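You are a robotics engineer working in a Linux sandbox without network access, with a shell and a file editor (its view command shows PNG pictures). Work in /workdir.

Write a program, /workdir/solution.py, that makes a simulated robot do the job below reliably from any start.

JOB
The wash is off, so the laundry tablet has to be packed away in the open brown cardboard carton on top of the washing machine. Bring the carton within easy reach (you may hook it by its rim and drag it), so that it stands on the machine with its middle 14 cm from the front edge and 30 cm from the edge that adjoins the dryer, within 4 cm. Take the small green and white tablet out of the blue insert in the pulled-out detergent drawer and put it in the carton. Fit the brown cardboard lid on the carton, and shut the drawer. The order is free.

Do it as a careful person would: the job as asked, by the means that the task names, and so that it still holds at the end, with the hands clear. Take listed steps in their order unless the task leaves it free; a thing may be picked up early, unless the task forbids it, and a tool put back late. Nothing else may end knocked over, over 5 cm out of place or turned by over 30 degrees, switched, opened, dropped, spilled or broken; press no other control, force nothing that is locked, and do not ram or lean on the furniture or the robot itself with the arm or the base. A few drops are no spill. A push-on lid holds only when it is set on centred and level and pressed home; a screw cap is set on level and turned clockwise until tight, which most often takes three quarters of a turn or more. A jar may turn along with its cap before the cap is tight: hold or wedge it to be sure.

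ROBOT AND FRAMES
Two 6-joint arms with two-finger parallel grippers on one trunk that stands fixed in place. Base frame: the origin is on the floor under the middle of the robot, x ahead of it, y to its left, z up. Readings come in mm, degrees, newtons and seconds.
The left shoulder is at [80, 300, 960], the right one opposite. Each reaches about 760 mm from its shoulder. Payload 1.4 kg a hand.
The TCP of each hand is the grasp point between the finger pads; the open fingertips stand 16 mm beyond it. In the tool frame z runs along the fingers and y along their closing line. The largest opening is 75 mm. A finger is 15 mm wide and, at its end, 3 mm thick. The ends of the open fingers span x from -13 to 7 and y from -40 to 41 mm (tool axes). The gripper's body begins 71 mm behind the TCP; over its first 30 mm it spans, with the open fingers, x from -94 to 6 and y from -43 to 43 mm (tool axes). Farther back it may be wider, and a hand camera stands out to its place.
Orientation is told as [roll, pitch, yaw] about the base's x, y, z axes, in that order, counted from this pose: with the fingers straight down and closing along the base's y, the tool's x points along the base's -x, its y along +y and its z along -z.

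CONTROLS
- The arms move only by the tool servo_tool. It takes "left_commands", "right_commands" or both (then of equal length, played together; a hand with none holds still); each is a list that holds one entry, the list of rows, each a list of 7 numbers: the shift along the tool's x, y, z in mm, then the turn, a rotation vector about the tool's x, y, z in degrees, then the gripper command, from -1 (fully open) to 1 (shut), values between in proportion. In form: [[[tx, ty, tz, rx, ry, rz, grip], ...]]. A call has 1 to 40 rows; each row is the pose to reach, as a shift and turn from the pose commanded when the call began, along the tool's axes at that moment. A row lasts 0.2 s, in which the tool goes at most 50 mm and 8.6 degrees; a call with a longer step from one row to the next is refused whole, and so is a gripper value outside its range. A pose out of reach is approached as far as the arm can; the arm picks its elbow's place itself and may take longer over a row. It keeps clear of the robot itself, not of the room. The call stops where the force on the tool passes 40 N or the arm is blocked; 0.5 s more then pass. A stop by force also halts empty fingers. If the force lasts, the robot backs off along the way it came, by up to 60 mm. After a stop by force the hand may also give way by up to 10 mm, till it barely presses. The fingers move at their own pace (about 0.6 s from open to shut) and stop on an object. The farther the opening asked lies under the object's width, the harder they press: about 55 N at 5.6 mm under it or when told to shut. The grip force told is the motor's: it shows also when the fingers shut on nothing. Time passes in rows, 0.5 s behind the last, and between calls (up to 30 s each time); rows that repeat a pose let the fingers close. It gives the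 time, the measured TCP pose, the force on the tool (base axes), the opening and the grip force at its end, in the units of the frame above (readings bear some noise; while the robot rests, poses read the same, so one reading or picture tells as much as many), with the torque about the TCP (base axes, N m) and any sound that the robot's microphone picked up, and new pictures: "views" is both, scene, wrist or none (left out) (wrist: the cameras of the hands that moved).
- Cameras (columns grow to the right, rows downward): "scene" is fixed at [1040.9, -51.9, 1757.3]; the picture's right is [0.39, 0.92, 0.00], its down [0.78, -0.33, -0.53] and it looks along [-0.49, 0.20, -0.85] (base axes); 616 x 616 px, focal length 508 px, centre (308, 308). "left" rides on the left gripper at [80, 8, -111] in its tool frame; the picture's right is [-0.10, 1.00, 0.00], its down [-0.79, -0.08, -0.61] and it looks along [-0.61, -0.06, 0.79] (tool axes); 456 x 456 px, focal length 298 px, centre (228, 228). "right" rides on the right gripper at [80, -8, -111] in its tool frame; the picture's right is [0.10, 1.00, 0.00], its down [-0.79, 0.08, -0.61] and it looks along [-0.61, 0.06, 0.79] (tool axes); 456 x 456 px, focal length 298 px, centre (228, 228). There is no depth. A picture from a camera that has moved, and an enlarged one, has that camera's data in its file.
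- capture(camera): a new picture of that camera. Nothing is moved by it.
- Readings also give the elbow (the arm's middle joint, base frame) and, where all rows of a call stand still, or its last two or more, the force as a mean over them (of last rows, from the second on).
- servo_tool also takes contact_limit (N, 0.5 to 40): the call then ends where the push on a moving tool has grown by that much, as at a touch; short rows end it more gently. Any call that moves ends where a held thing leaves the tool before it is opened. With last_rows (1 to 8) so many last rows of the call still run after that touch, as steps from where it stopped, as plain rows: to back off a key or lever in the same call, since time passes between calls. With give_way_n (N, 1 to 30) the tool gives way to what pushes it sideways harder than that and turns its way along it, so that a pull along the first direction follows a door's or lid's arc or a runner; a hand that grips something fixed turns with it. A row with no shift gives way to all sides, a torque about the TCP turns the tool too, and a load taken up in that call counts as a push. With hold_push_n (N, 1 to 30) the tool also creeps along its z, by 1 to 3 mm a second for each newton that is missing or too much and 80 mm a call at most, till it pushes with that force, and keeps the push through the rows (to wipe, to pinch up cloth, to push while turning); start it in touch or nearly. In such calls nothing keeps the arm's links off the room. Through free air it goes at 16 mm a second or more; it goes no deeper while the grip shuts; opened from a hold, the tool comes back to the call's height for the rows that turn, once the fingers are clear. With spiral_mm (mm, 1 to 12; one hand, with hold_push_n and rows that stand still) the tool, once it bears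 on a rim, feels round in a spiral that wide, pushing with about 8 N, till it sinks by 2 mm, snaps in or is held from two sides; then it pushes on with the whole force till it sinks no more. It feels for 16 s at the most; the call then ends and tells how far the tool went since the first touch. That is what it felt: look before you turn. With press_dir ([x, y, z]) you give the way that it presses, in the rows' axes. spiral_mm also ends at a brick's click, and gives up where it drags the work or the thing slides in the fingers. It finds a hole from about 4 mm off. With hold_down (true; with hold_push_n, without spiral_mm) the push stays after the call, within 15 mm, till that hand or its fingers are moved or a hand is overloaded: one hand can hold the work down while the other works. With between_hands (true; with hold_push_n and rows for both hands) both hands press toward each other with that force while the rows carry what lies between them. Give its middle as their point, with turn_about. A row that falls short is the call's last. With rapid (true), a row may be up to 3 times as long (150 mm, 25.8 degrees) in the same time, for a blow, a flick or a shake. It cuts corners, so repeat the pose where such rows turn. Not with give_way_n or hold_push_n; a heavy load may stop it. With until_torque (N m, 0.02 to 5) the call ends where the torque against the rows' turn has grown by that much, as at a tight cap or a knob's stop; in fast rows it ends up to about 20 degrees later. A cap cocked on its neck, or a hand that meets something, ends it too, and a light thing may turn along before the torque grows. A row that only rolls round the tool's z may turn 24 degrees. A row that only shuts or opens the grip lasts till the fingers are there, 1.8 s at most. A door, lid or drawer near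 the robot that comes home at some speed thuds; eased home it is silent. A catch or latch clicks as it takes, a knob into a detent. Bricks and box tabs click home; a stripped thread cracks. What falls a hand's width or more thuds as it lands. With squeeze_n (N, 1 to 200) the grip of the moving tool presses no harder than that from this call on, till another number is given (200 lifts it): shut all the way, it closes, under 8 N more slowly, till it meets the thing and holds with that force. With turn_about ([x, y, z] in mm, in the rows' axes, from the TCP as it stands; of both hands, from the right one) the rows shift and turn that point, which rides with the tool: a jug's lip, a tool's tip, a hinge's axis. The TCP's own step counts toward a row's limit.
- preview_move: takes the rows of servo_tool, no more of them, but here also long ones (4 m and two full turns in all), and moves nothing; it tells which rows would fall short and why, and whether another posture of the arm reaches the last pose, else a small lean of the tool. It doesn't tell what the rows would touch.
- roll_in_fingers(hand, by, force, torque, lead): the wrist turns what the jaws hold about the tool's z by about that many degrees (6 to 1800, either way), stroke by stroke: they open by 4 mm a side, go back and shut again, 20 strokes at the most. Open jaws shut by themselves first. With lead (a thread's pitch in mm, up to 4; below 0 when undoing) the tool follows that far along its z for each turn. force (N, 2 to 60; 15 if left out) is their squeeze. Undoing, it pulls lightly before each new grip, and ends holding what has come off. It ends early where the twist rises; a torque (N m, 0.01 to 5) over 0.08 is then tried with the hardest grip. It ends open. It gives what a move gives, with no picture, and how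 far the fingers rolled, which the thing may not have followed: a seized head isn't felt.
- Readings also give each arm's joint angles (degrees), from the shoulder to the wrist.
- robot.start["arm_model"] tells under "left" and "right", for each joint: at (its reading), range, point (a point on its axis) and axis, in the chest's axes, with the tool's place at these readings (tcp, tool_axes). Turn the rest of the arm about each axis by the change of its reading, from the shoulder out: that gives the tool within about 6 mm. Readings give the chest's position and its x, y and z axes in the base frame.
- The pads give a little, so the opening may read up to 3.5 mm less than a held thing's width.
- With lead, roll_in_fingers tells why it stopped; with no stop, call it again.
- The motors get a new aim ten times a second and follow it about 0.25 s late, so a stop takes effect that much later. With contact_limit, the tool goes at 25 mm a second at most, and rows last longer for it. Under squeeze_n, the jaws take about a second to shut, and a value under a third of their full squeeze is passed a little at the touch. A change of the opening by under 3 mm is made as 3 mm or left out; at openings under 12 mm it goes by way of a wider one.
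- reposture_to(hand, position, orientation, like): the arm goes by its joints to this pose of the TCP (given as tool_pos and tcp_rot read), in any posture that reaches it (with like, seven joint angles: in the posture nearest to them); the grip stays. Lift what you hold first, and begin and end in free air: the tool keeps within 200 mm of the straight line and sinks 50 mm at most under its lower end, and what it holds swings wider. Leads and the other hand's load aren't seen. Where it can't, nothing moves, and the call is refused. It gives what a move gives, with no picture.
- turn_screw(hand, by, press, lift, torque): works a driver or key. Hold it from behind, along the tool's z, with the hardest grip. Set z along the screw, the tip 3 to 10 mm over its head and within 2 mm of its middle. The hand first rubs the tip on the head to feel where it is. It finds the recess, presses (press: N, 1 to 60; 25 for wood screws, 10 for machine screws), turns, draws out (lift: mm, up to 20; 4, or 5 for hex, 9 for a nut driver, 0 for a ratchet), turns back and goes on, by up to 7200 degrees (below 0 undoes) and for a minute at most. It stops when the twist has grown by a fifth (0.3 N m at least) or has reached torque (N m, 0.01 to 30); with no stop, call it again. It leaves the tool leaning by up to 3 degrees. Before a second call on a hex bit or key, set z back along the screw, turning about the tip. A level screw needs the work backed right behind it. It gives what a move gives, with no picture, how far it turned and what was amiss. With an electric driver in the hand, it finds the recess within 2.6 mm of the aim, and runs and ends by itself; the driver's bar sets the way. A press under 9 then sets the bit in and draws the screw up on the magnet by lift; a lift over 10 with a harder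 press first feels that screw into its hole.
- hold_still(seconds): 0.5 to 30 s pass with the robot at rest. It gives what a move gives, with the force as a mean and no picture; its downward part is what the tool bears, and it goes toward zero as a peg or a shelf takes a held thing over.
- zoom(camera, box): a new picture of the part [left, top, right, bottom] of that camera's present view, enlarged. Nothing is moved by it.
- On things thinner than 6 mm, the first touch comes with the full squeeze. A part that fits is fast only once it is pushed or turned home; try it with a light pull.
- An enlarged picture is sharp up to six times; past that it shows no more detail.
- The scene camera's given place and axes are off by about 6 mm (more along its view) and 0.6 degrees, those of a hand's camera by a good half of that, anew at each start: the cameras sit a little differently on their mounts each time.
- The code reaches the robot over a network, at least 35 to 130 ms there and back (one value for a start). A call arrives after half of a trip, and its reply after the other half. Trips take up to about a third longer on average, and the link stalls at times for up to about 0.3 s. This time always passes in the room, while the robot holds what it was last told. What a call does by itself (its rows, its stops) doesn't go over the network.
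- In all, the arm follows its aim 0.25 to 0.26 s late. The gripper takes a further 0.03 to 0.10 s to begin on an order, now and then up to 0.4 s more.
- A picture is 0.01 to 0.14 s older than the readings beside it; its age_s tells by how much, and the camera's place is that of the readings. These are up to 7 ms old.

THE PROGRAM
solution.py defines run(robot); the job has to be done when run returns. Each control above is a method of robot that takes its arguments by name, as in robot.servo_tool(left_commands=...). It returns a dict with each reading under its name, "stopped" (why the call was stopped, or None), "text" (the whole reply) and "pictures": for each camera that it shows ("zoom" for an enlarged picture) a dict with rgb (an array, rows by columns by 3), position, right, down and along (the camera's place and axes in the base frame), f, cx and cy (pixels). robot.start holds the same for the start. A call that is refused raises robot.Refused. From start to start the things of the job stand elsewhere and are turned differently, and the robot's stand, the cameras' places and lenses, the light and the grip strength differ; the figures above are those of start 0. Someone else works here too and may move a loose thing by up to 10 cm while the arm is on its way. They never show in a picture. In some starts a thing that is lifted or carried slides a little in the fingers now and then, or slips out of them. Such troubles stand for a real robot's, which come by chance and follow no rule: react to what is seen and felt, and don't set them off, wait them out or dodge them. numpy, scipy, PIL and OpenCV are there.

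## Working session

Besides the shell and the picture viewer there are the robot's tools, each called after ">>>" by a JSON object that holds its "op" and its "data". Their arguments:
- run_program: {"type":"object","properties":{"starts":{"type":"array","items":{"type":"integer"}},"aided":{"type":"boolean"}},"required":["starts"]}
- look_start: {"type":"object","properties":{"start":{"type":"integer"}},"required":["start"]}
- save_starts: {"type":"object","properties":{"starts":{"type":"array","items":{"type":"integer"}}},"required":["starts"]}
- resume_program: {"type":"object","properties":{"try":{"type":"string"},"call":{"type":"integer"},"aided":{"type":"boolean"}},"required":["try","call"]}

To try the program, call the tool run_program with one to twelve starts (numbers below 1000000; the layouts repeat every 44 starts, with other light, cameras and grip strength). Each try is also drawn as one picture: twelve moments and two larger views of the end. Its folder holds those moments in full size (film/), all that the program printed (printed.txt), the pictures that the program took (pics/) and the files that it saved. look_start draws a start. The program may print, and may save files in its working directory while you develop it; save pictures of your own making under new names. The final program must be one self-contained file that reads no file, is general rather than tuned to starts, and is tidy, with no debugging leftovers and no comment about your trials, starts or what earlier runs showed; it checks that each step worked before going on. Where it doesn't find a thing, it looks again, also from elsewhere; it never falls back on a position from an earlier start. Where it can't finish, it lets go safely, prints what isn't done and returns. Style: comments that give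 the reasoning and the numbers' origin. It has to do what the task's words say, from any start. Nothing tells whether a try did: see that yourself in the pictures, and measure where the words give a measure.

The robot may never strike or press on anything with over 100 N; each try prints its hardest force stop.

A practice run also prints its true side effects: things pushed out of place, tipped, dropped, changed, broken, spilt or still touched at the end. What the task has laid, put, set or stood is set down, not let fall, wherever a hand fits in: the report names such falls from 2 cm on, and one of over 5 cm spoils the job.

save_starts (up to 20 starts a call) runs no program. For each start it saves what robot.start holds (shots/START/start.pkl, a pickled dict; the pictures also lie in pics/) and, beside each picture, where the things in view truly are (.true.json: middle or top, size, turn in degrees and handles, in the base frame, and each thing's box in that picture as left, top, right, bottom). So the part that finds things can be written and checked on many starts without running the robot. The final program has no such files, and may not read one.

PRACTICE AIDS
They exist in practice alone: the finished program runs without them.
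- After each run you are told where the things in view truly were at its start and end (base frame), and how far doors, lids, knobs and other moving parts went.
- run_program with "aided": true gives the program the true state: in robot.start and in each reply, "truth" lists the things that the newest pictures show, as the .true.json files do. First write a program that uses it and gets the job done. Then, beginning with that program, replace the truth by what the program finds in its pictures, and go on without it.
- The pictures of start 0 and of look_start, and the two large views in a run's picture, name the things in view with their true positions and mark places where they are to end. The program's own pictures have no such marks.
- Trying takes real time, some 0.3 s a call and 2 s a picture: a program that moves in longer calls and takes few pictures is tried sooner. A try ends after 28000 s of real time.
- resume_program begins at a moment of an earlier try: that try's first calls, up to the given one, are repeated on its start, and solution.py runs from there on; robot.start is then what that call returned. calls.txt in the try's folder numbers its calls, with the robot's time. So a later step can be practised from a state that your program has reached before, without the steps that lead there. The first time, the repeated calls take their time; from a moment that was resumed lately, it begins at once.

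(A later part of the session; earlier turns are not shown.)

```bash
cd /workdir && cat src/10_head.py src/20_arm.py
```

```text
"""Pack the laundry tablet away in the carton on the washing machine.

The scene camera finds the machine, the carton, the lid, the soap and the tablet by fitting
their outlines to the picture.  Every hand pose is then chosen by a search over a kinematic
and a collision model of the arms, so nothing depends on where the robot stands.

The lid is wider than the grip and lies closed side up.  It is therefore slid part way over an
edge of the machine, taken there between its top and the foot of its skirt, hung over the
carton's far corner, drawn back till it is square with the carton, and let down.

Lengths are in mm and angles in degrees.  A pose is a 4 x 4 matrix; stacks of them are worked
on at once.
"""
import itertools

import cv2
import numpy as np
from scipy.ndimage import gaussian_filter1d
from scipy.spatial.transform import Rotation

# Outer sizes of the loose things; each thing's frame lies at its middle.
CARTON = np.array([192.0, 132.0, 96.0])
LID = np.array([200.0, 140.0, 25.0])
SOAP = np.array([80.0, 52.0, 28.0])
TABLET = np.array([40.0, 28.0, 18.0])
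CARD = 2.0                                  # thickness of the cardboard

# The machine's frame lies on the floor under the middle of the pulled-out insert; x runs along
# the front toward the dryer and y toward the wall.  Figures are triangulated from pictures.
TOP = 850.0                                 # height of the machine's top
RIM = TOP + CARTON[2]
LEFT, RIGHT, FRONT, BACK = -103.0, 473.0, 85.0, 554.0
SHOULDER = 95.0                             # the front edge is rounded; the flat top begins here
WALL = 600.0
INSERT_FLOOR, INSERT_RIM, INSERT_HALF = 745.0, 791.0, 55.0
PANEL_FACE, PANEL_TOP, PANEL_HALF = -83.0, 819.0, 85.0      # the open drawer's front
DRAWER_TRAVEL = 170.0
GOAL = np.array([RIGHT + 5 - 300, SHOULDER + 140])          # 5: half the gap to the dryer
GOAL_TOLERANCE = 40.0

# The robot's own cross beam, and its camera pole and column (x, radius, from z, to z).
BEAM = np.array([[-80.0, -434.0, 793.0], [161.0, 434.0, 859.0]])
POSTS = ((-46.0, 26.0, 900.0, 1400.0), (0.0, 85.0, 300.0, 600.0))
HANDS = ("left", "right")


class Setback(Exception):
    """A step didn't work out; the job looks again and plans anew."""


# ---------------------------------------------------------------- poses

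def shift(x=0.0, y=0.0, z=0.0):
    x, y, z = np.broadcast_arrays(x, y, z)
    pose = np.tile(np.eye(4), x.shape + (1, 1))
    pose[..., :3, 3] = np.stack([x, y, z], -1)
    return pose


def turn(axis, angle):
    angle = np.radians(angle)
    i, j = {"x": (1, 2), "y": (2, 0), "z": (0, 1)}[axis]
    pose = np.tile(np.eye(4), np.shape(angle) + (1, 1))
    pose[..., i, i] = pose[..., j, j] = np.cos(angle)
    pose[..., j, i] = np.sin(angle)
    pose[..., i, j] = -np.sin(angle)
    return pose


def moved(vector):
    return shift(*np.moveaxis(np.asarray(vector, float), -1, 0))


def standing(x, y, z, yaw):
    return shift(x, y, z) @ turn("z", yaw)


def inverse(pose):
    back = np.swapaxes(pose, -1, -2).copy()
    back[..., 3, :3] = 0
    back[..., :3, 3] = -np.einsum("...ji,...j->...i", pose[..., :3, :3], pose[..., :3, 3])
    return back


def placed(pose, points):
    return np.asarray(points, float) @ np.swapaxes(pose[..., :3, :3], -1, -2) + pose[..., None, :3, 3]


def nudged(pose, step):
    """The pose shifted by step[:3] and turned about its own origin by step[3:], in base axes."""
    out = pose.copy()
    out[:3, :3] = Rotation.from_rotvec(step[3:], degrees=True).as_matrix() @ pose[:3, :3]
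    out[:3, 3] += step[:3]
    return out


def step_between(a, b):
    spin = Rotation.from_matrix(b[:3, :3] @ a[:3, :3].T).as_rotvec(degrees=True)
    return np.concatenate([b[:3, 3] - a[:3, 3], spin])


def yaw_of(pose):
    return np.degrees(np.arctan2(pose[..., 1, 0], pose[..., 0, 0]))


def tilt_of(pose):
    return np.degrees(np.arccos(np.clip(pose[..., 2, 2], -1, 1)))


def wrapped(angle, period=360.0):
    return (angle + period / 2) % period - period / 2


def norm(vectors):
    return np.linalg.norm(vectors, axis=-1)


def combinations(*axes):
    return [grid.ravel() for grid in np.meshgrid(*axes, indexing="ij")]


def corners(size):
    return np.array(list(itertools.product((-0.5, 0.5), repeat=3))) * size


DOWN = np.diag([-1.0, 1.0, -1.0, 1.0])      # the tool's axes at roll, pitch, yaw = 0


def pointing(heading, dip, roll=0.0):
    """Tool axes with the fingers along a heading, dipped below the level and rolled about z."""
    return turn("z", heading) @ turn("y", np.subtract(dip, 90)) @ DOWN @ turn("z", roll)


SEAT = shift(z=(CARTON[2] - LID[2]) / 2 + CARD)             # the seated lid in the carton's frame
# ---------------------------------------------------------------- the arm's model

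# Link lengths and offsets, read off robot.start["arm_model"].
UPPER_ARM, FOREARM, FOREARM_BEND, WRIST_LINK = 264.0, 252.2, 13.8, 74.2
HAND_LENGTH, FINGER_OFFSET, SHOULDER_OFFSET = 166.0, 44.6, 20.0
TIP = 16.0                                  # the fingertips stand this far beyond the TCP
WIDEST = 75.0
# Joints as used here: swing, shoulder, elbow, wrist pitch, wrist yaw, roll; left-turning for
# both arms.  The elbow stays bent and the wrist yaw short of its singular ends.
JOINT_LOW = np.array([-140.0, -80.0, 32.0, -88.0, -76.0, -118.0])
JOINT_HIGH = np.array([140.0, 118.0, 170.0, 88.0, 76.0, 118.0])


def arm_base(hand):
    return np.array([60.0, 300.0 if hand == "left" else -300.0, 960.0])


def arm_frames(hand, joints):
    """Frames at the elbow, the wrist's pitch axis, its yaw axis and the TCP."""
    swing, shoulder, elbow, pitch, yaw, roll = np.moveaxis(joints, -1, 0)
    at_elbow = (moved(arm_base(hand)) @ turn("z", swing) @ shift(SHOULDER_OFFSET)
                @ turn("y", shoulder) @ shift(z=UPPER_ARM))
    at_pitch = at_elbow @ turn("y", elbow - FOREARM_BEND) @ shift(z=FOREARM)
    at_yaw = at_pitch @ turn("y", pitch + FOREARM_BEND) @ shift(z=WRIST_LINK)
    tool = at_yaw @ turn("x", -yaw) @ turn("z", roll) @ shift(FINGER_OFFSET, 0, HAND_LENGTH)
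    return at_elbow, at_pitch, at_yaw, tool


def arm_joints(hand, tool):
    """The joints for a tool pose (elbow up); a pose out of reach gives a straight elbow."""
    wrist = placed(tool, [[-FINGER_OFFSET, 0, -HAND_LENGTH]])[..., 0, :] - arm_base(hand)
    swing = np.degrees(np.arctan2(wrist[..., 1], wrist[..., 0]))
    local = turn("z", -swing) @ tool
    yaw = np.degrees(np.arcsin(np.clip(local[..., 1, 2], -1, 1)))
    slope = np.arctan2(local[..., 0, 2], local[..., 2, 2]) % (2 * np.pi)
    out = norm(wrist[..., :2]) - SHOULDER_OFFSET - WRIST_LINK * np.sin(slope)
    up = wrist[..., 2] - WRIST_LINK * np.cos(slope)
    bend = np.arccos(np.clip((out ** 2 + up ** 2 - UPPER_ARM ** 2 - FOREARM ** 2)
                             / (2 * UPPER_ARM * FOREARM), -1, 1))
    shoulder = np.degrees(np.arctan2(out, up) - np.arctan2(FOREARM * np.sin(bend),
                                                           UPPER_ARM + FOREARM * np.cos(bend)))
    elbow, slope = np.degrees(bend) + FOREARM_BEND, np.degrees(slope)
    roll = yaw_of(turn("x", yaw) @ turn("y", -slope) @ local)
    return np.stack([swing, shoulder, elbow, slope - shoulder - elbow, yaw, roll], -1)


def joint_slack(joints):
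    return np.minimum(joints - JOINT_LOW, JOINT_HIGH - joints).min(-1)


# The hand as balls (x, y, z, radius) in the tool's frame, sized from enlarged pictures.  A finger
# is a flat plate inside and a wedge outside; its y counts from the inner face.
FINGER_BALLS = np.array([[-1, 2, 13, 3], [-3, 4, 4, 5], [0, 6, -8, 6], [-11, 5, -8, 6],
                         [-2, 8, -22, 8], [-19, 6, -22, 7], [-4, 10, -36, 10], [-30, 7, -37, 9],
                         [-5, 13, -52, 12], [-30, 10, -52, 11], [-55, 8, -53, 10], [-82, 7, -56, 10]], float)
BODY_BALLS = np.array([[x, y, -78, 17] for x in (-10, -44, -78) for y in (-27, 27)]
                      + [[-45, 0, z, 32] for z in (-105, -140, -175)]
                      + [[10, 0, -122, 10], [35, 0, -122, 10], [58, 0, -122, 10], [84, 0, -122, 19]], float)
FINGERS = slice(0, 2 * len(FINGER_BALLS))   # where these lie among an arm's balls
FINGER_ENDS = [i + k * len(FINGER_BALLS) for k in (0, 1) for i in range(6)]


def arm_balls(hand, joints, gap):
    """Centres and radii of the balls that fill the hand and the arm."""
    at_elbow, at_pitch, at_yaw, tool = arm_frames(hand, joints)
    finger = FINGER_BALLS + [0, gap / 2, 0, 0]
    parts = [(tool, np.vstack([finger, finger * [1, -1, 1, 1], BODY_BALLS])),
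             (at_yaw, np.array([[-62, 0, -5, 44.0]])),
             (at_pitch, np.array([[0, 0, 0, 46], [0, 0, -65, 36], [0, 0, -125, 38], [0, 0, -185, 42.0]])),
             (at_elbow, np.array([[0, 0, 0, 58], [0, 0, -70, 40], [0, 0, -140, 38.0]]))]
    return (np.concatenate([placed(frame, balls[:, :3]) for frame, balls in parts], -2),
            np.concatenate([balls[:, 3] for _, balls in parts]))


# ---------------------------------------------------------------- obstacles

def block(low, high, frame=np.eye(4)):
    """An obstacle: the pose of a box's middle and its size."""
    low, high = np.array(low, float), np.array(high, float)
    return frame @ moved((low + high) / 2), high - low


def hollow(pose, size, wall):
    """The four walls and the floor of an open box."""
    x, y, z = size / 2
    return [block(low, high, pose) for low, high in (
        ((-x, -y, -z), (wall - x, y, z)), ((x - wall, -y, -z), (x, y, z)),
        ((-x, -y, -z), (x, wall - y, z)), ((-x, y - wall, -z), (x, y, z)),
        ((-x, -y, -z), (x, y, wall - z)))]


def distance_to(blocks, points):
    """Distance of points (..., n, 3) from the nearest block, negative inside."""
    nearest = np.full(points.shape[:-1], np.inf)
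    for pose, size in blocks:
        over = np.abs(placed(inverse(pose), points)) - size / 2
        outside = np.maximum(over, 0)
        nearest = np.minimum(nearest, np.sqrt(np.einsum("...i,...i", outside, outside))
                             + np.minimum(over.max(-1), 0))
    return nearest


def footprint_gap(pose_a, size_a, pose_b, size_b):
    """The widest gap along any side's normal between two upright boxes, negative if they overlap."""
    gaps = []
    for one, size, other, other_size in ((pose_a, size_a, pose_b, size_b), (pose_b, size_b, pose_a, size_a)):
        seen = inverse(one) @ other
        reach = np.abs(seen[..., :2, :3]) @ (other_size / 2)
        gaps.append((np.abs(seen[..., :2, 3]) - reach - size[:2] / 2).max(-1))
    return np.maximum(*gaps)
```

```bash
cd /workdir && cat src/30_vision.py
```

```text
# ---------------------------------------------------------------- pictures

# What an edge looks like, as weights on the step from outside to inside in tan, in blue and in
# brightness, and on a step of either sign in brightness and in tan.  A weight is the inverse of
# a clear step's slope, in shares of white per pixel.
TAN_EDGE = (35, -8, 0, 0, 0)
BLUE_EDGE = (0, 25, 0, 0, 0)
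BRIGHT_EDGE = (0, 0, 25, 0, 0)
ANY_EDGE = (0, 0, 0, 25, 20)


class View:
    """A picture with its camera, and its colours as measures that vanish on white and grey."""

    def __init__(self, picture, camera_error=np.zeros(6), white=None):
        told = np.eye(4)
        told[:3] = np.transpose([picture[key] for key in ("right", "down", "along", "position")])
        self.camera = nudged(told, camera_error)
        self.focal, self.centre = picture["f"], np.array([picture["cx"], picture["cy"]]) - 0.5
        rgb = picture["rgb"].astype(np.float32)
        if white is None:                   # the brightest quarter is mostly the white machines
            total = rgb.sum(2)
            white = np.median(rgb[total >= np.percentile(total, 75)], 0)
        self.white = white
        red, green, blue = np.moveaxis(rgb / np.float32(white), -1, 0)
        self.bright = (red + green + blue) / 3
        self.tan = (green - blue) - 0.4 * (red - green)     # the red term drops the wooden floor
        self.blue = blue - red
        self.green = np.minimum(green - red, 2.5 * (green - blue))
        self.lime = (green - blue) - 2.5 * (red - green)
        self.cover = np.full(red.shape, 1e6, np.float32)    # depth of whatever hides the things

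    def cardboard(self):
        """From +1 where a pixel is tan to -1 where it isn't; 0 where the arms hide it.

        Cardboard has 0.1 to 0.2 of tan for its brightness, the floor and wall under 0.06.
        Brightly lit sides are washed out, but stay warmer than the machine's top.
        """
        tan, blue, bright = (cv2.GaussianBlur(image, (0, 0), 1.0) for image in (self.tan, self.blue, self.bright))
        vote = np.maximum((tan / (bright + 0.15) - 0.075) / 0.03,
                          np.minimum((-blue - 0.085) / 0.03, (bright - 0.82) / 0.05))
        return np.clip(vote, -1, 1) * (self.cover > 1e5)

    @property
    def eye(self):
        return self.camera[:3, 3]

    def depth(self, points):
        return (points - self.eye) @ self.camera[:3, 2]

    def pixels(self, points, camera=None):
        camera = self.camera if camera is None else camera
        seen = (points - camera[:3, 3]) @ camera[:3, :3]
        return self.centre + self.focal * seen[..., :2] / np.maximum(seen[..., 2:], 1)

    def on_level(self, pixels, height):
        rays = np.insert((pixels - self.centre) / self.focal, 2, 1, -1) @ self.camera[:3, :3].T
        return self.eye + rays * (height - self.eye[2]) / rays[..., 2:]

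    def hide_balls(self, centres, radii):
        depths, pixels = self.depth(centres), self.pixels(centres)
        for i in np.argsort(-depths):
            if depths[i] > 100:             # 6 mm more for the error of the arm's readings
                disc = np.zeros(self.cover.shape, np.uint8)
                cv2.circle(disc, pixels[i].astype(int), int((radii[i] + 6) * self.focal / depths[i]), 1, -1)
                self.cover[(disc > 0) & (self.cover > depths[i])] = depths[i]

    def outline(self, pose, size):
        """A mask of the pixels that a box covers."""
        mask = np.zeros(self.cover.shape, np.uint8)
        hull = cv2.convexHull(np.round(self.pixels(placed(pose, corners(size)))).astype(np.int32))
        return cv2.fillConvexPoly(mask, hull, 1) > 0

    def shows(self, points):
        return sample(self.cover, self.pixels(points), cv2.INTER_NEAREST) > self.depth(points)


def sample(image, pixels, how=cv2.INTER_LINEAR):
    """The image at (..., 2) pixels; NaN outside."""
    spots = np.float32(pixels).reshape(-1, 2)
    rows = np.resize(spots, (len(spots) // 512 + 1, 512, 2))
    values = cv2.remap(image, rows, None, how, borderMode=cv2.BORDER_CONSTANT, borderValue=np.nan)
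    return values.ravel()[:len(spots)].reshape(pixels.shape[:-1])


def blobs(mask):
    """The pixels of each patch of a mask, the largest first."""
    count, labels, stats, _ = cv2.connectedComponentsWithStats(np.uint8(mask))
    order = 1 + np.argsort(-stats[1:count, cv2.CC_STAT_AREA])
    return [np.argwhere(labels == label)[:, ::-1].astype(float) for label in order[:5]]


def pieces(start, end, length=30.0):
    """An edge cut into short pieces (n, 2, 3), leaving out its very ends."""
    start, end = np.array(start, float), np.array(end, float)
    count = max(1, round(norm(end - start) / length))
    points = start + (end - start) * np.linspace(0.06, 0.94, count + 1)[:, None]
    return np.stack([points[:-1], points[1:]], 1)


def box_edges(size):
    """The pieces of a box's edges, with the normals of the faces to their left and right."""
    ends, faces, unit = [], [], np.eye(3)
    for axis, a, b in itertools.product(range(3), (-1, 1), (-1, 1)):
        first, second = a * unit[(axis + 1) % 3], b * unit[(axis + 2) % 3]
        middle, half = (first + second) * size / 2, np.cross(second, first) * size / 2
        cut = pieces(middle - half, middle + half)
        ends.append(cut)
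        faces += [(first, second)] * len(cut)
    return np.concatenate(ends), np.array(faces)


def box_sight(eye, poses, size):
    """A box's edge pieces in the base frame, and for each: +1 or -1 on the outline (the side on
    which the box lies in the picture), else 0; and whether it is a crease between two seen faces."""
    ends, faces = box_edges(size)
    sight = placed(inverse(poses), [eye]) - ends[:, 0]
    seen = np.einsum("...ni,nki->...nk", sight, faces) > 0
    world = placed(poses, ends.reshape(-1, 3)).reshape(poses.shape[:-2] + ends.shape)
    return world, seen[..., 0] * 1 - seen[..., 1] * 1, seen.all(-1)


def edge_normals(ends):
    along = ends[..., 1, :] - ends[..., 0, :]
    return np.stack([-along[..., 1], along[..., 0]], -1) / (norm(along)[..., None] + 1e-9)


def edge_strength(view, ends, looks, offsets):
    """For each piece (pixel ends), how well the picture shows its kind of edge at each offset."""
    along = ends[:, :1] + (ends[:, 1:] - ends[:, :1]) * np.linspace(0, 1, 9)[:, None]
    spots = along[:, :, None] + edge_normals(ends)[:, None, None] * offsets[:, None]
    tan, blue, bright = (np.nan_to_num(2 * gaussian_filter1d(sample(image, spots).mean(1), 1.8, order=1))
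                         for image in (view.tan, view.blue, view.bright))
    steps = np.stack([tan, blue, bright, np.abs(bright), np.abs(tan)], -1)
    return np.maximum(np.einsum("nok,nk->no", steps, looks), 0)


def fit_edges(view, project, looks, spread):
    """Finds the parameters that lay a model's edge pieces on the picture's edges.

    project gives the pieces' pixel ends for some parameters, and spread is how far from zero
    each parameter may well be.  Random draws find the right valley and ever narrower weighted
    least squares its bottom.  Gives the parameters and how well each piece is borne out (0 to 1).
    """
    spread = np.asarray(spread, float)
    unit, best = np.eye(len(spread)), np.zeros(len(spread))
    draws = np.random.default_rng(0).normal(size=(3000, len(spread))) * np.linspace(0, 1.3, 3000)[:, None]
    for coarse in (True, False, False):
        ends = project(best * spread)
        normals = edge_normals(ends)
        slopes = np.stack([100 * ((project((best + 0.01 * e) * spread) - ends).mean(1) * normals).sum(1)
                           for e in unit], 1)
        reach = np.clip(2.5 * norm(slopes).max(), 5, 70) if coarse else 5
        offsets = np.arange(-reach - 3, reach + 3, 0.5)
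        strength = edge_strength(view, ends, looks, offsets)
        before, after = np.roll(strength, 1, 1), np.roll(strength, -1, 1)
        peak = (strength >= before) & (strength > after) & (strength > 0.25) & (np.abs(offsets) < reach + 1)
        place = offsets + peak * 0.25 * (before - after) / np.minimum(before + after - 2 * strength, -1e-9)
        worth = peak * strength / (0.6 + strength)
        keep = np.argsort(-worth, 1)[:, :6]
        place, worth = np.take_along_axis(place, keep, 1), np.take_along_axis(worth, keep, 1)

        def pull(steps, width):
            miss = place - (steps @ slopes.T)[..., None]
            return worth * np.exp(-0.5 * (miss / width) ** 2)

        def merit(steps, width):
            return pull(steps, width).max(-1).sum(-1) - 0.5 * ((best + steps) ** 2).sum(-1)

        widest = max(reach / 8, 1.5)
        steps = draws[np.argsort(-merit(draws, widest))[:25]] if coarse else 0 * draws[:1]
        for width in np.geomspace(widest, 0.9, 12 if coarse else 4):
            weights = pull(steps, width)
            total = weights.sum(-1)
            aim = (weights * place).sum(-1) / (total + 1e-9)
            trust = total / (total + 0.2) / (0.6 * width) ** 2
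            steps = np.linalg.solve(np.einsum("sn,ni,nj->sij", trust, slopes, slopes) + unit,
                                    ((trust * aim) @ slopes - best)[..., None])[..., 0]
        step = steps[np.argmax(merit(steps, 1.2))]
        support = pull(step, 1.5).max(-1)
        best = best + step
    return best * spread, np.minimum(support / 0.45, 1)


def fit_box(view, pose, size, spread, others=(), behind=()):
    """Fits a cardboard box.  Others may hide it; what is behind it only spoils the contrast.

    Gives the pose, the share of the edges in sight that bear it out, and the share in sight.
    """
    ends, side, crease = box_sight(view.eye, pose, size)
    middles = view.pixels(ends.mean(1))

    def over(boxes):
        mask = np.zeros(view.cover.shape, np.float32)
        for box in boxes:
            mask[view.outline(*box)] = 1
        return sample(cv2.dilate(mask, np.ones((7, 7))), middles) > 0

    looks = np.where(((side == 0) | over(behind))[:, None], ANY_EDGE, side[:, None] * np.array(TAN_EDGE))
    level = np.abs((ends[:, 1] - ends[:, 0]) @ pose[:3, 2]) < 1
    wanted = (side != 0) | (crease & level)
    used = wanted & view.shows(ends).all(1) & ~over(others)
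    if used.sum() < 6:
        return pose, 0.0, 0.0
    local = placed(inverse(pose), ends[used])
    step, support = fit_edges(view, lambda x: view.pixels(placed(nudged(pose, x), local)), looks[used], spread)
    return nudged(pose, step), support.mean(), used.sum() / wanted.sum()


def search_box(view, machine, size, height, others=()):
    """The likeliest poses of an upright tan box anywhere on the machine's top, the best first."""
    vote = view.cardboard()
    for box in others:
        vote[view.outline(*box)] = 0
    x, y = combinations(np.arange(LEFT - 10, RIGHT + 60, 10.0), np.arange(FRONT, BACK + 20, 10.0))
    spots = placed(machine, np.stack([x, y, 0 * x + height], -1))
    spots = spots[sample(vote, view.pixels(spots)) >= 0]
    if not len(spots):
        return []
    index, yaw = combinations(np.arange(len(spots)), np.arange(0, 180, 7.5))
    poses = standing(*spots[index].T, yaw)
    body = np.stack(combinations(*[np.linspace(-0.42, 0.42, n) for n in (5, 4, 2)]), -1) * size
    score = np.nan_to_num(sample(vote, view.pixels(placed(poses, body)))).mean(-1)
    keep = np.argsort(-score)[:2500]
    poses, score = poses[keep], score[keep]
    ends, side, _ = box_sight(view.eye, poses, size)
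    ends = view.pixels(ends)
    inward = edge_normals(ends) * side[..., None] * 7 * view.focal / view.depth(poses[0, :3, 3])
    inside, outside = (np.nan_to_num(sample(vote, ends.mean(-2) + sign * inward)) for sign in (1, -1))
    score = score + ((inside - outside) * (side != 0)).sum(-1) / (side != 0).sum(-1)
    found = []
    for pose in poses[np.argsort(-score)[:200]]:
        if all(norm(pose[:3, 3] - other[:3, 3]) > 25 or abs(wrapped(yaw_of(pose) - yaw_of(other), 180)) > 20
               for other in found):
            found.append(pose)
    return found[:4]


def machine_edges(eye):
    """Edge pieces of the machine and the open drawer, and their looks, for an eye in its frame.

    Seen from above, each edge has its bright or blue side to the right.
    """
    h = INSERT_HALF
    lines = [((LEFT, BACK, 849), (RIGHT, BACK, 849), BRIGHT_EDGE),
             ((RIGHT, 118, 848), (LEFT, 118, 848), BRIGHT_EDGE),        # the groove behind the fascia
             ((LEFT, 113, 846), (RIGHT, 113, 846), BRIGHT_EDGE),
             ((RIGHT, BACK, 846), (RIGHT, 120, 846), BRIGHT_EDGE),
             ((486, 120, 848), (486, 520, 848), BRIGHT_EDGE),           # the dryer's edge
             ((-PANEL_HALF, -71, 818), (PANEL_HALF, -71, 818), BRIGHT_EDGE)]
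    if eye[0] > LEFT:
        lines.append(((LEFT, 120, 850), (LEFT, BACK, 850), BRIGHT_EDGE))
    ring = [(-h, -h), (-h, h), (h, h), (h, -h)]
    for a, b in zip(ring, ring[1:] + ring[:1]):
        out = np.add(a, b) / (2 * h)
        if out @ eye[:2] < h:               # the rim is the insert's outline on its far sides
            lines.append(((*(0.85 * np.array(a) + 0.15 * h * out), INSERT_RIM),
                          (*(0.85 * np.array(b) + 0.15 * h * out), INSERT_RIM), BLUE_EDGE))
    cuts = [pieces(a, b, 35) for a, b, _ in lines]
    return np.concatenate(cuts), np.array([line[2] for line, cut in zip(lines, cuts) for _ in cut], float)


def robot_edges(eye):
    """The outline of the robot's beam and posts, which are darker than the room."""
    ends, side, _ = box_sight(eye, *block(*BEAM))
    cuts = [np.where(side[:, None, None] > 0, ends, ends[:, ::-1])[side != 0]]
    for x, radius, low, high in POSTS:
        across = np.cross([x, 0, 0] - eye, [0, 0, 1])
        across *= radius / norm(across)
        cuts += [pieces([x, 0, low] - across, [x, 0, high] - across),
                 pieces([x, 0, high] + across, [x, 0, low] + across)]
    ends = np.concatenate(cuts)
    return ends, np.tile(-np.array(BRIGHT_EDGE), (len(ends), 1))


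def find_machine(view):
    """The machine's pose: the blue insert gives its place, and its edges the way it faces."""
    smooth = cv2.GaussianBlur(view.blue, (0, 0), 1.5)
    best, best_score = None, 0.35
    for patch in blobs(cv2.morphologyEx(np.uint8(smooth > 0.09), cv2.MORPH_CLOSE, np.ones((9, 9))))[:3]:
        spot = view.on_level(patch.mean(0), (INSERT_FLOOR + INSERT_RIM) / 2)
        if len(patch) < (50 * view.focal / view.depth(spot)) ** 2:
            continue
        poses = standing(spot[0], spot[1], 0, np.arange(0, 360, 5.0))
        x, y = combinations(np.linspace(LEFT + 20, RIGHT - 20, 12), np.linspace(FRONT + 10, BACK - 20, 10))
        level = sample(view.bright, view.pixels(placed(poses, np.stack([x, y, 0 * x + TOP], -1))))
        whiteness = np.nan_to_num(np.clip((level - 0.72) / 0.15, -1, 1)).mean(-1)
        for pose in poses[np.argsort(-whiteness)[:12]]:
            ends, looks = machine_edges(placed(inverse(pose), [view.eye])[0])
            used = view.shows(placed(pose, ends)).all(1)
            if used.sum() < 20:
                continue
            step, support = fit_edges(view, lambda s: view.pixels(placed(nudged(pose, s), ends[used])),
                                      looks[used], [12, 12, 5, 0.4, 0.4, 3])
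            if support.mean() > best_score:
                best, best_score = nudged(pose, step * [1, 1, 0, 0, 0, 1]), support.mean()
    return best


def calibrate(view, machine, boxes):
    """The camera's error and the machine's pose, from one fit to all straight edges in sight.

    The machine's top and the boxes on it fix the camera's height and lean; the robot's own frame
    ties it to the base frame.
    """
    frames = [np.eye(4), machine] + [pose for pose, _ in boxes]
    parts = [robot_edges(view.eye), machine_edges(placed(inverse(machine), [view.eye])[0])]
    for pose, size in boxes:
        ends, side, _ = box_sight(view.eye, pose, size)
        parts.append((placed(inverse(pose), ends[side != 0]), side[side != 0, None] * np.array(TAN_EDGE)))
    used = [view.shows(placed(frame, ends)).all(1) for frame, (ends, _) in zip(frames, parts)]

    def frame_at(values, i):
        x, y, yaw = values[3 + 3 * i:6 + 3 * i] if i else (0, 0, 0)
        return nudged(frames[i], np.array([x, y, 0, 0, 0, yaw]))

    def project(values):
        points = [placed(frame_at(values, i), parts[i][0][used[i]]) for i in range(len(frames))]
        return view.pixels(np.concatenate(points), nudged(view.camera, values[:6]))

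    looks = np.concatenate([part[1][keep] for part, keep in zip(parts, used)])
    # The things were found with the camera as told, so they line up as they are, and only the
    # robot may be far off.  The search therefore starts from joint shifts of camera and things.
    mix = np.eye(3 + 3 * len(frames))
    for i in range(1, len(frames)):
        lever = frames[i][:3, 3] - view.eye
        mix[3 + 3 * i:5 + 3 * i, :2] = np.eye(2)
        mix[3 + 3 * i:6 + 3 * i, 5] = np.radians(-lever[1]), np.radians(lever[0]), 1
        drop = view.eye[2] - TOP
        mix[3 + 3 * i:5 + 3 * i, 2] = lever[:2] / drop
        mix[3 + 3 * i, 4], mix[4 + 3 * i, 3] = -np.radians(drop), np.radians(drop)
    spread = [5, 5, 5, 0.4, 0.4, 0.4] + [4, 4, 0.6] * (len(frames) - 1)
    values, _ = fit_edges(view, lambda v: project(mix @ v), looks, spread)
    values = mix @ values
    return values[:6], frame_at(values, 1)
```

```bash
cd /workdir && cat src/40_motion.py src/50_scene.py
```

```text
# ---------------------------------------------------------------- moving

class Link:
    """The robot, and its latest readings."""

    def __init__(self, robot):
        self.robot, self.readings = robot, robot.start

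    def call(self, name, **arguments):
        try:
            reply = getattr(self.robot, name)(**arguments)
        except self.robot.Refused as refusal:
            raise Setback(f"{name} was refused: {refusal}")
        if "left_tool_pos" in reply:
            self.readings = reply
        return reply


class Arm:
    """One arm.  Rows count from the commanded pose, which isn't read back, so it is kept here."""

    def __init__(self, link, hand):
        self.link, self.hand = link, hand
        self.aim, self.gap = self.pose, min(self.opening, WIDEST)
        self.load = np.zeros((0, 4))        # balls in the tool's frame that fill what is carried

    @property
    def pose(self):
        roll, pitch, yaw = self.link.readings[self.hand + "_tcp_rot"]
        return (moved(self.link.readings[self.hand + "_tool_pos"])
                @ turn("z", yaw) @ turn("y", pitch) @ turn("x", roll) @ DOWN)

    @property
    def opening(self):
        return self.link.readings[self.hand + "_finger_gap"]

    @property
    def force(self):
        return np.array(self.link.readings[self.hand + "_wrist_force"])

    def balls(self):
        return arm_balls(self.hand, arm_joints(self.hand, self.pose), self.opening)

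    def play(self, poses, **options):
        """Runs through the poses, one a row, and gives the last reply."""
        for first in range(0, len(poses), 40):
            part = np.array(poses[first:first + 40])
            steps = inverse(self.aim) @ part
            rows = np.column_stack([steps[:, :3, 3], Rotation.from_matrix(steps[:, :3, :3]).as_rotvec(degrees=True),
                                    np.full(len(part), 1 - 2 * self.gap / WIDEST)])
            reply = self.link.call("servo_tool", **{self.hand + "_commands": [rows.tolist()]}, **options)
            self.aim = part[-1]
            if reply["stopped"]:
                self.aim = self.pose
                raise Setback(reply["stopped"])
            if "out of reach" in reply["text"] and norm(self.aim[:3, 3] - self.pose[:3, 3]) > 15:
                self.aim = self.pose
        return reply

    def glide(self, *goals, pace=10.0):
        """Goes straight from pose to pose, by pace mm a row at most."""
        poses = [self.aim]
        for goal in goals:
            start, step = poses[-1], step_between(poses[-1], goal)
            count = int(max(norm(step[:3]) / pace, norm(step[3:]) / min(pace / 4, 7))) + 1
            poses += [nudged(start, step * (i + 1) / count) for i in range(count)]
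        return self.play(poses[1:])

    def offset(self, goal):
        """The command for a goal near by: it keeps the present lead of the command over the tool."""
        return nudged(goal, step_between(self.pose, self.aim))

    def settle(self, goal, within=2.5):
        """Takes out what the soft joints left over.  In free air that is never much."""
        for _ in range(3):
            miss = step_between(self.pose, goal)
            if norm(miss[:3]) < within and norm(miss[3:]) < within / 2:
                return
            aim = nudged(self.aim, 0.85 * miss)
            if norm(aim[:3, 3] - goal[:3, 3]) > 22:
                raise Setback("something holds the hand back")
            self.glide(aim)

    def grip(self, gap, **options):
        self.gap = gap
        return self.play([self.aim], **options)

    def clearance(self, joints, blocks, gap=None, skip=()):
        """The least distance of the arm, and of its load, from the blocks."""
        centres, radii = arm_balls(self.hand, joints, self.gap if gap is None else gap)
        radii[list(skip)] = -1000
        if len(self.load):
            centres = np.concatenate([centres, placed(arm_frames(self.hand, joints)[3], self.load[:, :3])], -2)
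            radii = np.concatenate([radii, self.load[:, 3]])
        return (distance_to(blocks, centres) - radii).min(-1)

    def routes(self, start, goal):
        """Ways from joints to joints, the likeliest first: direct, over the top, then at random."""
        lift = np.array([0, -1.0, 0, 0, 0, 0])
        for a, b in sorted(itertools.product((0, 5, 10, 18, 30, 45), repeat=2), key=sum):
            yield np.array([start, start + a * lift, goal + b * lift, goal])
        rng = np.random.default_rng(0)
        for width in np.linspace(5, 35, 400):
            yield np.array([start, *(end + width * (lift + 0.7 * rng.normal(size=6)) for end in (start, goal)), goal])

    def travel(self, goal, blocks, pace=36.0):
        """Goes to a pose through free air, with 18 mm to spare except near the two ends."""
        ends = arm_joints(self.hand, np.array([self.aim, goal]))
        spare = self.clearance(ends, blocks)
        low, high = np.minimum(JOINT_LOW, ends.min(0)), np.maximum(JOINT_HIGH, ends.max(0))
        for route in self.routes(*ends):
            route = np.clip(route, low, high)
            joints = np.concatenate([np.linspace(a, b, int(np.abs(b - a).max() / 1.5) + 2)
                                     for a, b in zip(route, route[1:])])
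            poses = arm_frames(self.hand, joints)[3]
            way = np.cumsum(np.append(0, norm(np.diff(poses[:, :3, 3], axis=0))))
            needed = np.minimum(18, np.minimum(spare[0] + 0.15 * way, spare[1] + 0.15 * (way[-1] - way)) - 3)
            if (self.clearance(joints, blocks) >= needed).all():
                break
        else:
            raise Setback(f"the {self.hand} arm has no clear way")
        rows = []
        for a, b in zip(route, route[1:]):
            count = 1
            while np.abs(b - a).max() > 1e-6:
                leg = arm_frames(self.hand, np.linspace(a, b, count + 1))[3]
                steps = np.array([step_between(p, q) for p, q in zip(leg, leg[1:])])
                if norm(steps[:, :3]).max() < pace and norm(steps[:, 3:]).max() < pace / 4.5:
                    rows += [*leg[1:], leg[-1]]             # the repeated row keeps the corner
                    break
                count += 1
        if rows:
            self.play(rows)
# ---------------------------------------------------------------- what stands where

FLAT_SPREAD = (8, 8, 1.5, 0.3, 0.3, 4)      # how far off a thing on the machine's top may be
FREE_SPREAD = (9, 9, 9, 4, 4, 4)            # and one in the hand or on the carton
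SURE = 0.75                                 # share of the edges in sight that a true fit has


def levelled(pose, size):
    return standing(*pose[:2, 3], TOP + size[2] / 2, yaw_of(pose))


class Scene:
    """Finds the things and keeps their poses in the base frame."""

    def __init__(self, link, arms):
        self.link, self.arms = link, arms
        self.camera_error, self.white, self.overview = np.zeros(6), None, None
        self.machine = self.carton = self.lid = self.soap = self.tablet = None
        self.drawer_out = DRAWER_TRAVEL

    # -- pictures

    def view(self, picture):
        view = View(picture, self.camera_error, self.white)
        for arm in self.arms.values():
            view.hide_balls(*arm.balls())
        return view

    def wide_view(self):
        self.picture = self.link.call("capture", camera="scene")["pictures"]["scene"]
        self.overview = self.view(self.picture)
        return self.overview

    def close_view(self, point, radius):
        """An enlarged picture of what lies within a radius of a point."""
        whole = self.overview
        size = whole.cover.shape[0]
        side = int(np.clip(2 * radius * whole.focal / whole.depth(point), size / 6, size))
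        left, top = (int(np.clip(c - side / 2, 0, size - side)) for c in whole.pixels(point))
        reply = self.link.call("zoom", camera="scene", box=[left, top, left + side, top + side])
        return self.view(reply["pictures"]["zoom"])

    def hand_view(self, arm):
        return View(self.link.call("capture", camera=arm.hand)["pictures"][arm.hand])

    def hidden(self, centres, radii, points):
        """The share of the points that balls (..., n, 3) hide from the scene camera."""
        rays = points - self.overview.eye
        lengths = norm(rays)
        centres = centres - self.overview.eye
        along = centres @ np.swapaxes(rays / lengths[..., None], -1, -2)
        covers = (norm(centres)[..., None] ** 2 - along ** 2 < (radii[:, None] + 6) ** 2)
        return (covers & (along < lengths[..., None, :])).any(-2).mean(-1)

    # -- finding

    def find_box(self, view, size, others=()):
        fits = [fit_box(view, pose, size, FLAT_SPREAD, others)
                for pose in search_box(view, self.machine, size, TOP + size[2] / 2, others)]
        pose, support, _ = max(fits, key=lambda fit: fit[1] * fit[2] ** 0.3, default=(None, 0, 0))
        return pose if support >= SURE else None

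    def locate(self):
        """Finds the machine and trues the camera; tells whether that worked."""
        self.camera_error = np.zeros(6)
        view = self.wide_view()
        machine = find_machine(view)
        if machine is None:
            return False
        self.machine = machine
        x, y = combinations(np.linspace(LEFT + 20, RIGHT - 20, 30), np.linspace(FRONT + 40, BACK - 20, 30))
        spots = view.pixels(placed(machine, np.stack([x, y, 0 * x + TOP], -1)))
        colours = np.stack([sample(np.float32(self.picture["rgb"][..., i]), spots) for i in range(3)], -1)
        self.white = np.median(colours[sample(view.bright, spots) > 0.8], 0)
        view, boxes = self.view(self.picture), []
        for size in (CARTON, LID):
            pose = self.find_box(view, size, boxes)
            if pose is not None:
                spot = view.on_level(view.pixels(pose[:3, 3]), TOP + size[2] / 2)
                boxes.append((standing(*spot, yaw_of(pose)), size))
        self.camera_error, self.machine = calibrate(view, machine, boxes)
        self.overview = self.view(self.picture)
        return True

    def sight_things(self, view):
        """Finds carton, lid and soap anywhere on the machine; what isn't found is None."""
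        self.carton = self.find_box(view, CARTON)
        self.lid = self.find_box(view, LID, [] if self.carton is None else [(self.carton, CARTON)])
        self.soap = None
        for patch in blobs(cv2.GaussianBlur(view.lime, (0, 0), 1.5) > 0.09):
            spots = view.on_level(patch, TOP + 0.7 * SOAP[2])
            (x, y), (length, width), yaw = cv2.minAreaRect(np.float32(spots[:, :2]))
            if 1200 < length * width < 12000 and self.on_top(np.array([x, y, TOP]), -100):
                self.soap = standing(x, y, TOP + SOAP[2] / 2, yaw), np.array([length, width, SOAP[2]])
                break

    def survey(self):
        """Finds the things in the whole picture and measures them in enlarged ones."""
        self.sight_things(self.wide_view())
        if self.carton is None:
            raise Setback("the carton isn't to be seen")
        if self.lid is None:
            self.measure_covered_carton()
        else:
            self.confirm("carton", 15)
            self.confirm("lid", 15)

    def confirm(self, name, within):
        """Measures the carton or the lid on the machine anew; it may have been moved meanwhile."""
        size, other = (CARTON, (self.lid, LID)) if name == "carton" else (LID, (self.carton, CARTON))
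        before = getattr(self, name)
        view = self.close_view(before[:3, 3], 165)
        pose, support, share = fit_box(view, before, size, FLAT_SPREAD, [] if other[0] is None else [other])
        if share > 0.15:
            if support < SURE - 0.05 or norm(pose[:2, 3] - before[:2, 3]) > within:
                raise Setback(f"the {name} isn't where it was")
            setattr(self, name, levelled(pose, size))
        return getattr(self, name) @ inverse(before)

    def measure_covered_carton(self):
        """Fits the lid on the carton, seated or askew, and the carton by what shows below it."""
        view = self.close_view(self.carton[:3, 3] + [0, 0, 20], 185)
        seat = self.carton @ SEAT
        starts = [seat] + [seat @ shift(z=20) @ turn("z", heading) @ shift(15) @ turn("y", 9) @ turn("z", -heading)
                           for heading in range(0, 360, 45)]
        fits = [fit_box(view, start, LID, FREE_SPREAD, behind=[(self.carton, CARTON)]) for start in starts]
        lid, support, _ = max(fits, key=lambda fit: fit[1])
        # An open carton has nearly the outline of a shut one, but a dark inside.
        x, y = combinations(*(np.linspace(-0.4, 0.4, 12) * side for side in LID[:2]))
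        face = sample(view.bright, view.pixels(placed(lid, np.stack([x, y, 0 * x + LID[2] / 2], -1))))
        if support < SURE or np.nanpercentile(face, 10) < 0.6 * np.nanpercentile(face, 90):
            self.lid = None
            self.confirm("carton", 15)
            return
        self.lid = lid
        pose, support, _ = fit_box(view, self.carton, CARTON, FLAT_SPREAD, [(lid, LID)])
        if support >= SURE:
            self.carton = levelled(pose, CARTON)

    def sight_tablet(self, view):
        """The tablet's pose by its green top, on whichever surface the line of sight meets."""
        green = cv2.GaussianBlur(view.green / (view.bright + 0.15), (0, 0), 1.5)
        for patch in blobs(green > 0.12):
            for floor, holds in ((TOP + LID[2], self.on_lid), (TOP, self.on_top), (INSERT_FLOOR, self.in_drawer)):
                spots = view.on_level(patch, floor + TABLET[2] - 2)
                (x, y), sides, yaw = cv2.minAreaRect(np.float32(spots[:, :2]))
                if holds(np.array([x, y, floor])) and 10 < min(sides) and 25 < max(sides) < 70:
                    return standing(x, y, floor + TABLET[2] / 2, yaw + 90 * (sides[1] > sides[0]))
        return None

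    # -- places

    def local(self, points):
        return placed(inverse(self.machine), np.reshape(points, (-1, 3))).reshape(np.shape(points))

    def on_top(self, points, margin=0.0):
        x, y = np.moveaxis(self.local(points)[..., :2], -1, 0)
        return (x > LEFT + margin) & (x < RIGHT - margin) & (y > SHOULDER + margin) & (y < BACK - margin)

    def on_lid(self, point):
        return self.lid is not None and distance_to([(self.lid, LID)], point[None])[0] < 3

    def in_drawer(self, point):
        x, y, _ = self.local(point)
        return abs(x) < PANEL_HALF and PANEL_FACE < y < FRONT

    def footing(self, poses, size, load=(0.0, 0.0)):
        """How far a load on an upright box lies within the part of its outline that the top bears."""
        run = np.linspace(-0.5, 0.5, 25)
        ring = np.array([p for t in run for p in ((t, -0.5, 0), (t, 0.5, 0), (-0.5, t, 0), (0.5, t, 0))]) * size
        ways = np.radians(np.arange(0, 360, 7.5))
        reach = (ring[:, :2] - load) @ np.array([np.cos(ways), np.sin(ways)])
        borne = self.on_top(placed(poses, ring))
        return np.where(borne[..., None], np.float32(reach), np.float32(-100)).max(-2).min(-1)

    def off_goal(self, poses):
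        return norm(self.local(poses[..., :3, 3])[..., :2] - GOAL)

    def drawer_blocks(self, out):
        """The drawer's panel first, then its handle, tray and insert."""
        frame = self.machine @ shift(y=DRAWER_TRAVEL - out)
        parts = [block((-PANEL_HALF, PANEL_FACE, 740), (PANEL_HALF, PANEL_FACE + 13, PANEL_TOP), frame),
                 block((-43, PANEL_FACE - 32, 768), (43, PANEL_FACE, 782), frame)]
        if out > 10:
            insert = frame @ shift(z=INSERT_RIM - 25)
            parts += [block((-80, PANEL_FACE, 720), (80, FRONT, INSERT_FLOOR - 2), frame),
                      *hollow(insert, np.array([2 * INSERT_HALF, 2 * INSERT_HALF, 50]), 3)[:4]]
        return parts

    def blocks(self, arm, carton=True, lid=True, drawer=True):
        """All that an arm has to keep clear of."""
        other = next(a for a in self.arms.values() if a is not arm)
        centres, radii = other.balls()
        base = arm_base(arm.hand)
        found = [block((LEFT, FRONT, 0), (RIGHT, BACK, TOP), self.machine),
                 block((RIGHT, FRONT - 25, 0), (RIGHT + 620, BACK, TOP), self.machine),     # dryer
                 block((100, FRONT - 30, 0), (RIGHT, FRONT, 803), self.machine),            # dial, keys, door
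                 block((-2000, WALL, 0), (2000, WALL + 500, 2500), self.machine),
                 block(*BEAM), block((-75, -30, 850), (-15, 30, 2000)),
                 block(base - [35, 35, 100], base + [35, 35, 20]),
                 block((centres - radii[:, None]).min(0), (centres + radii[:, None]).max(0))]
        if self.soap is not None:
            found.append(self.soap)
        if drawer:
            found += self.drawer_blocks(self.drawer_out)
        if carton and self.carton is not None:
            found += hollow(self.carton, CARTON, CARD)
        if lid and self.lid is not None:
            found.append((self.lid, LID))
        return found
```

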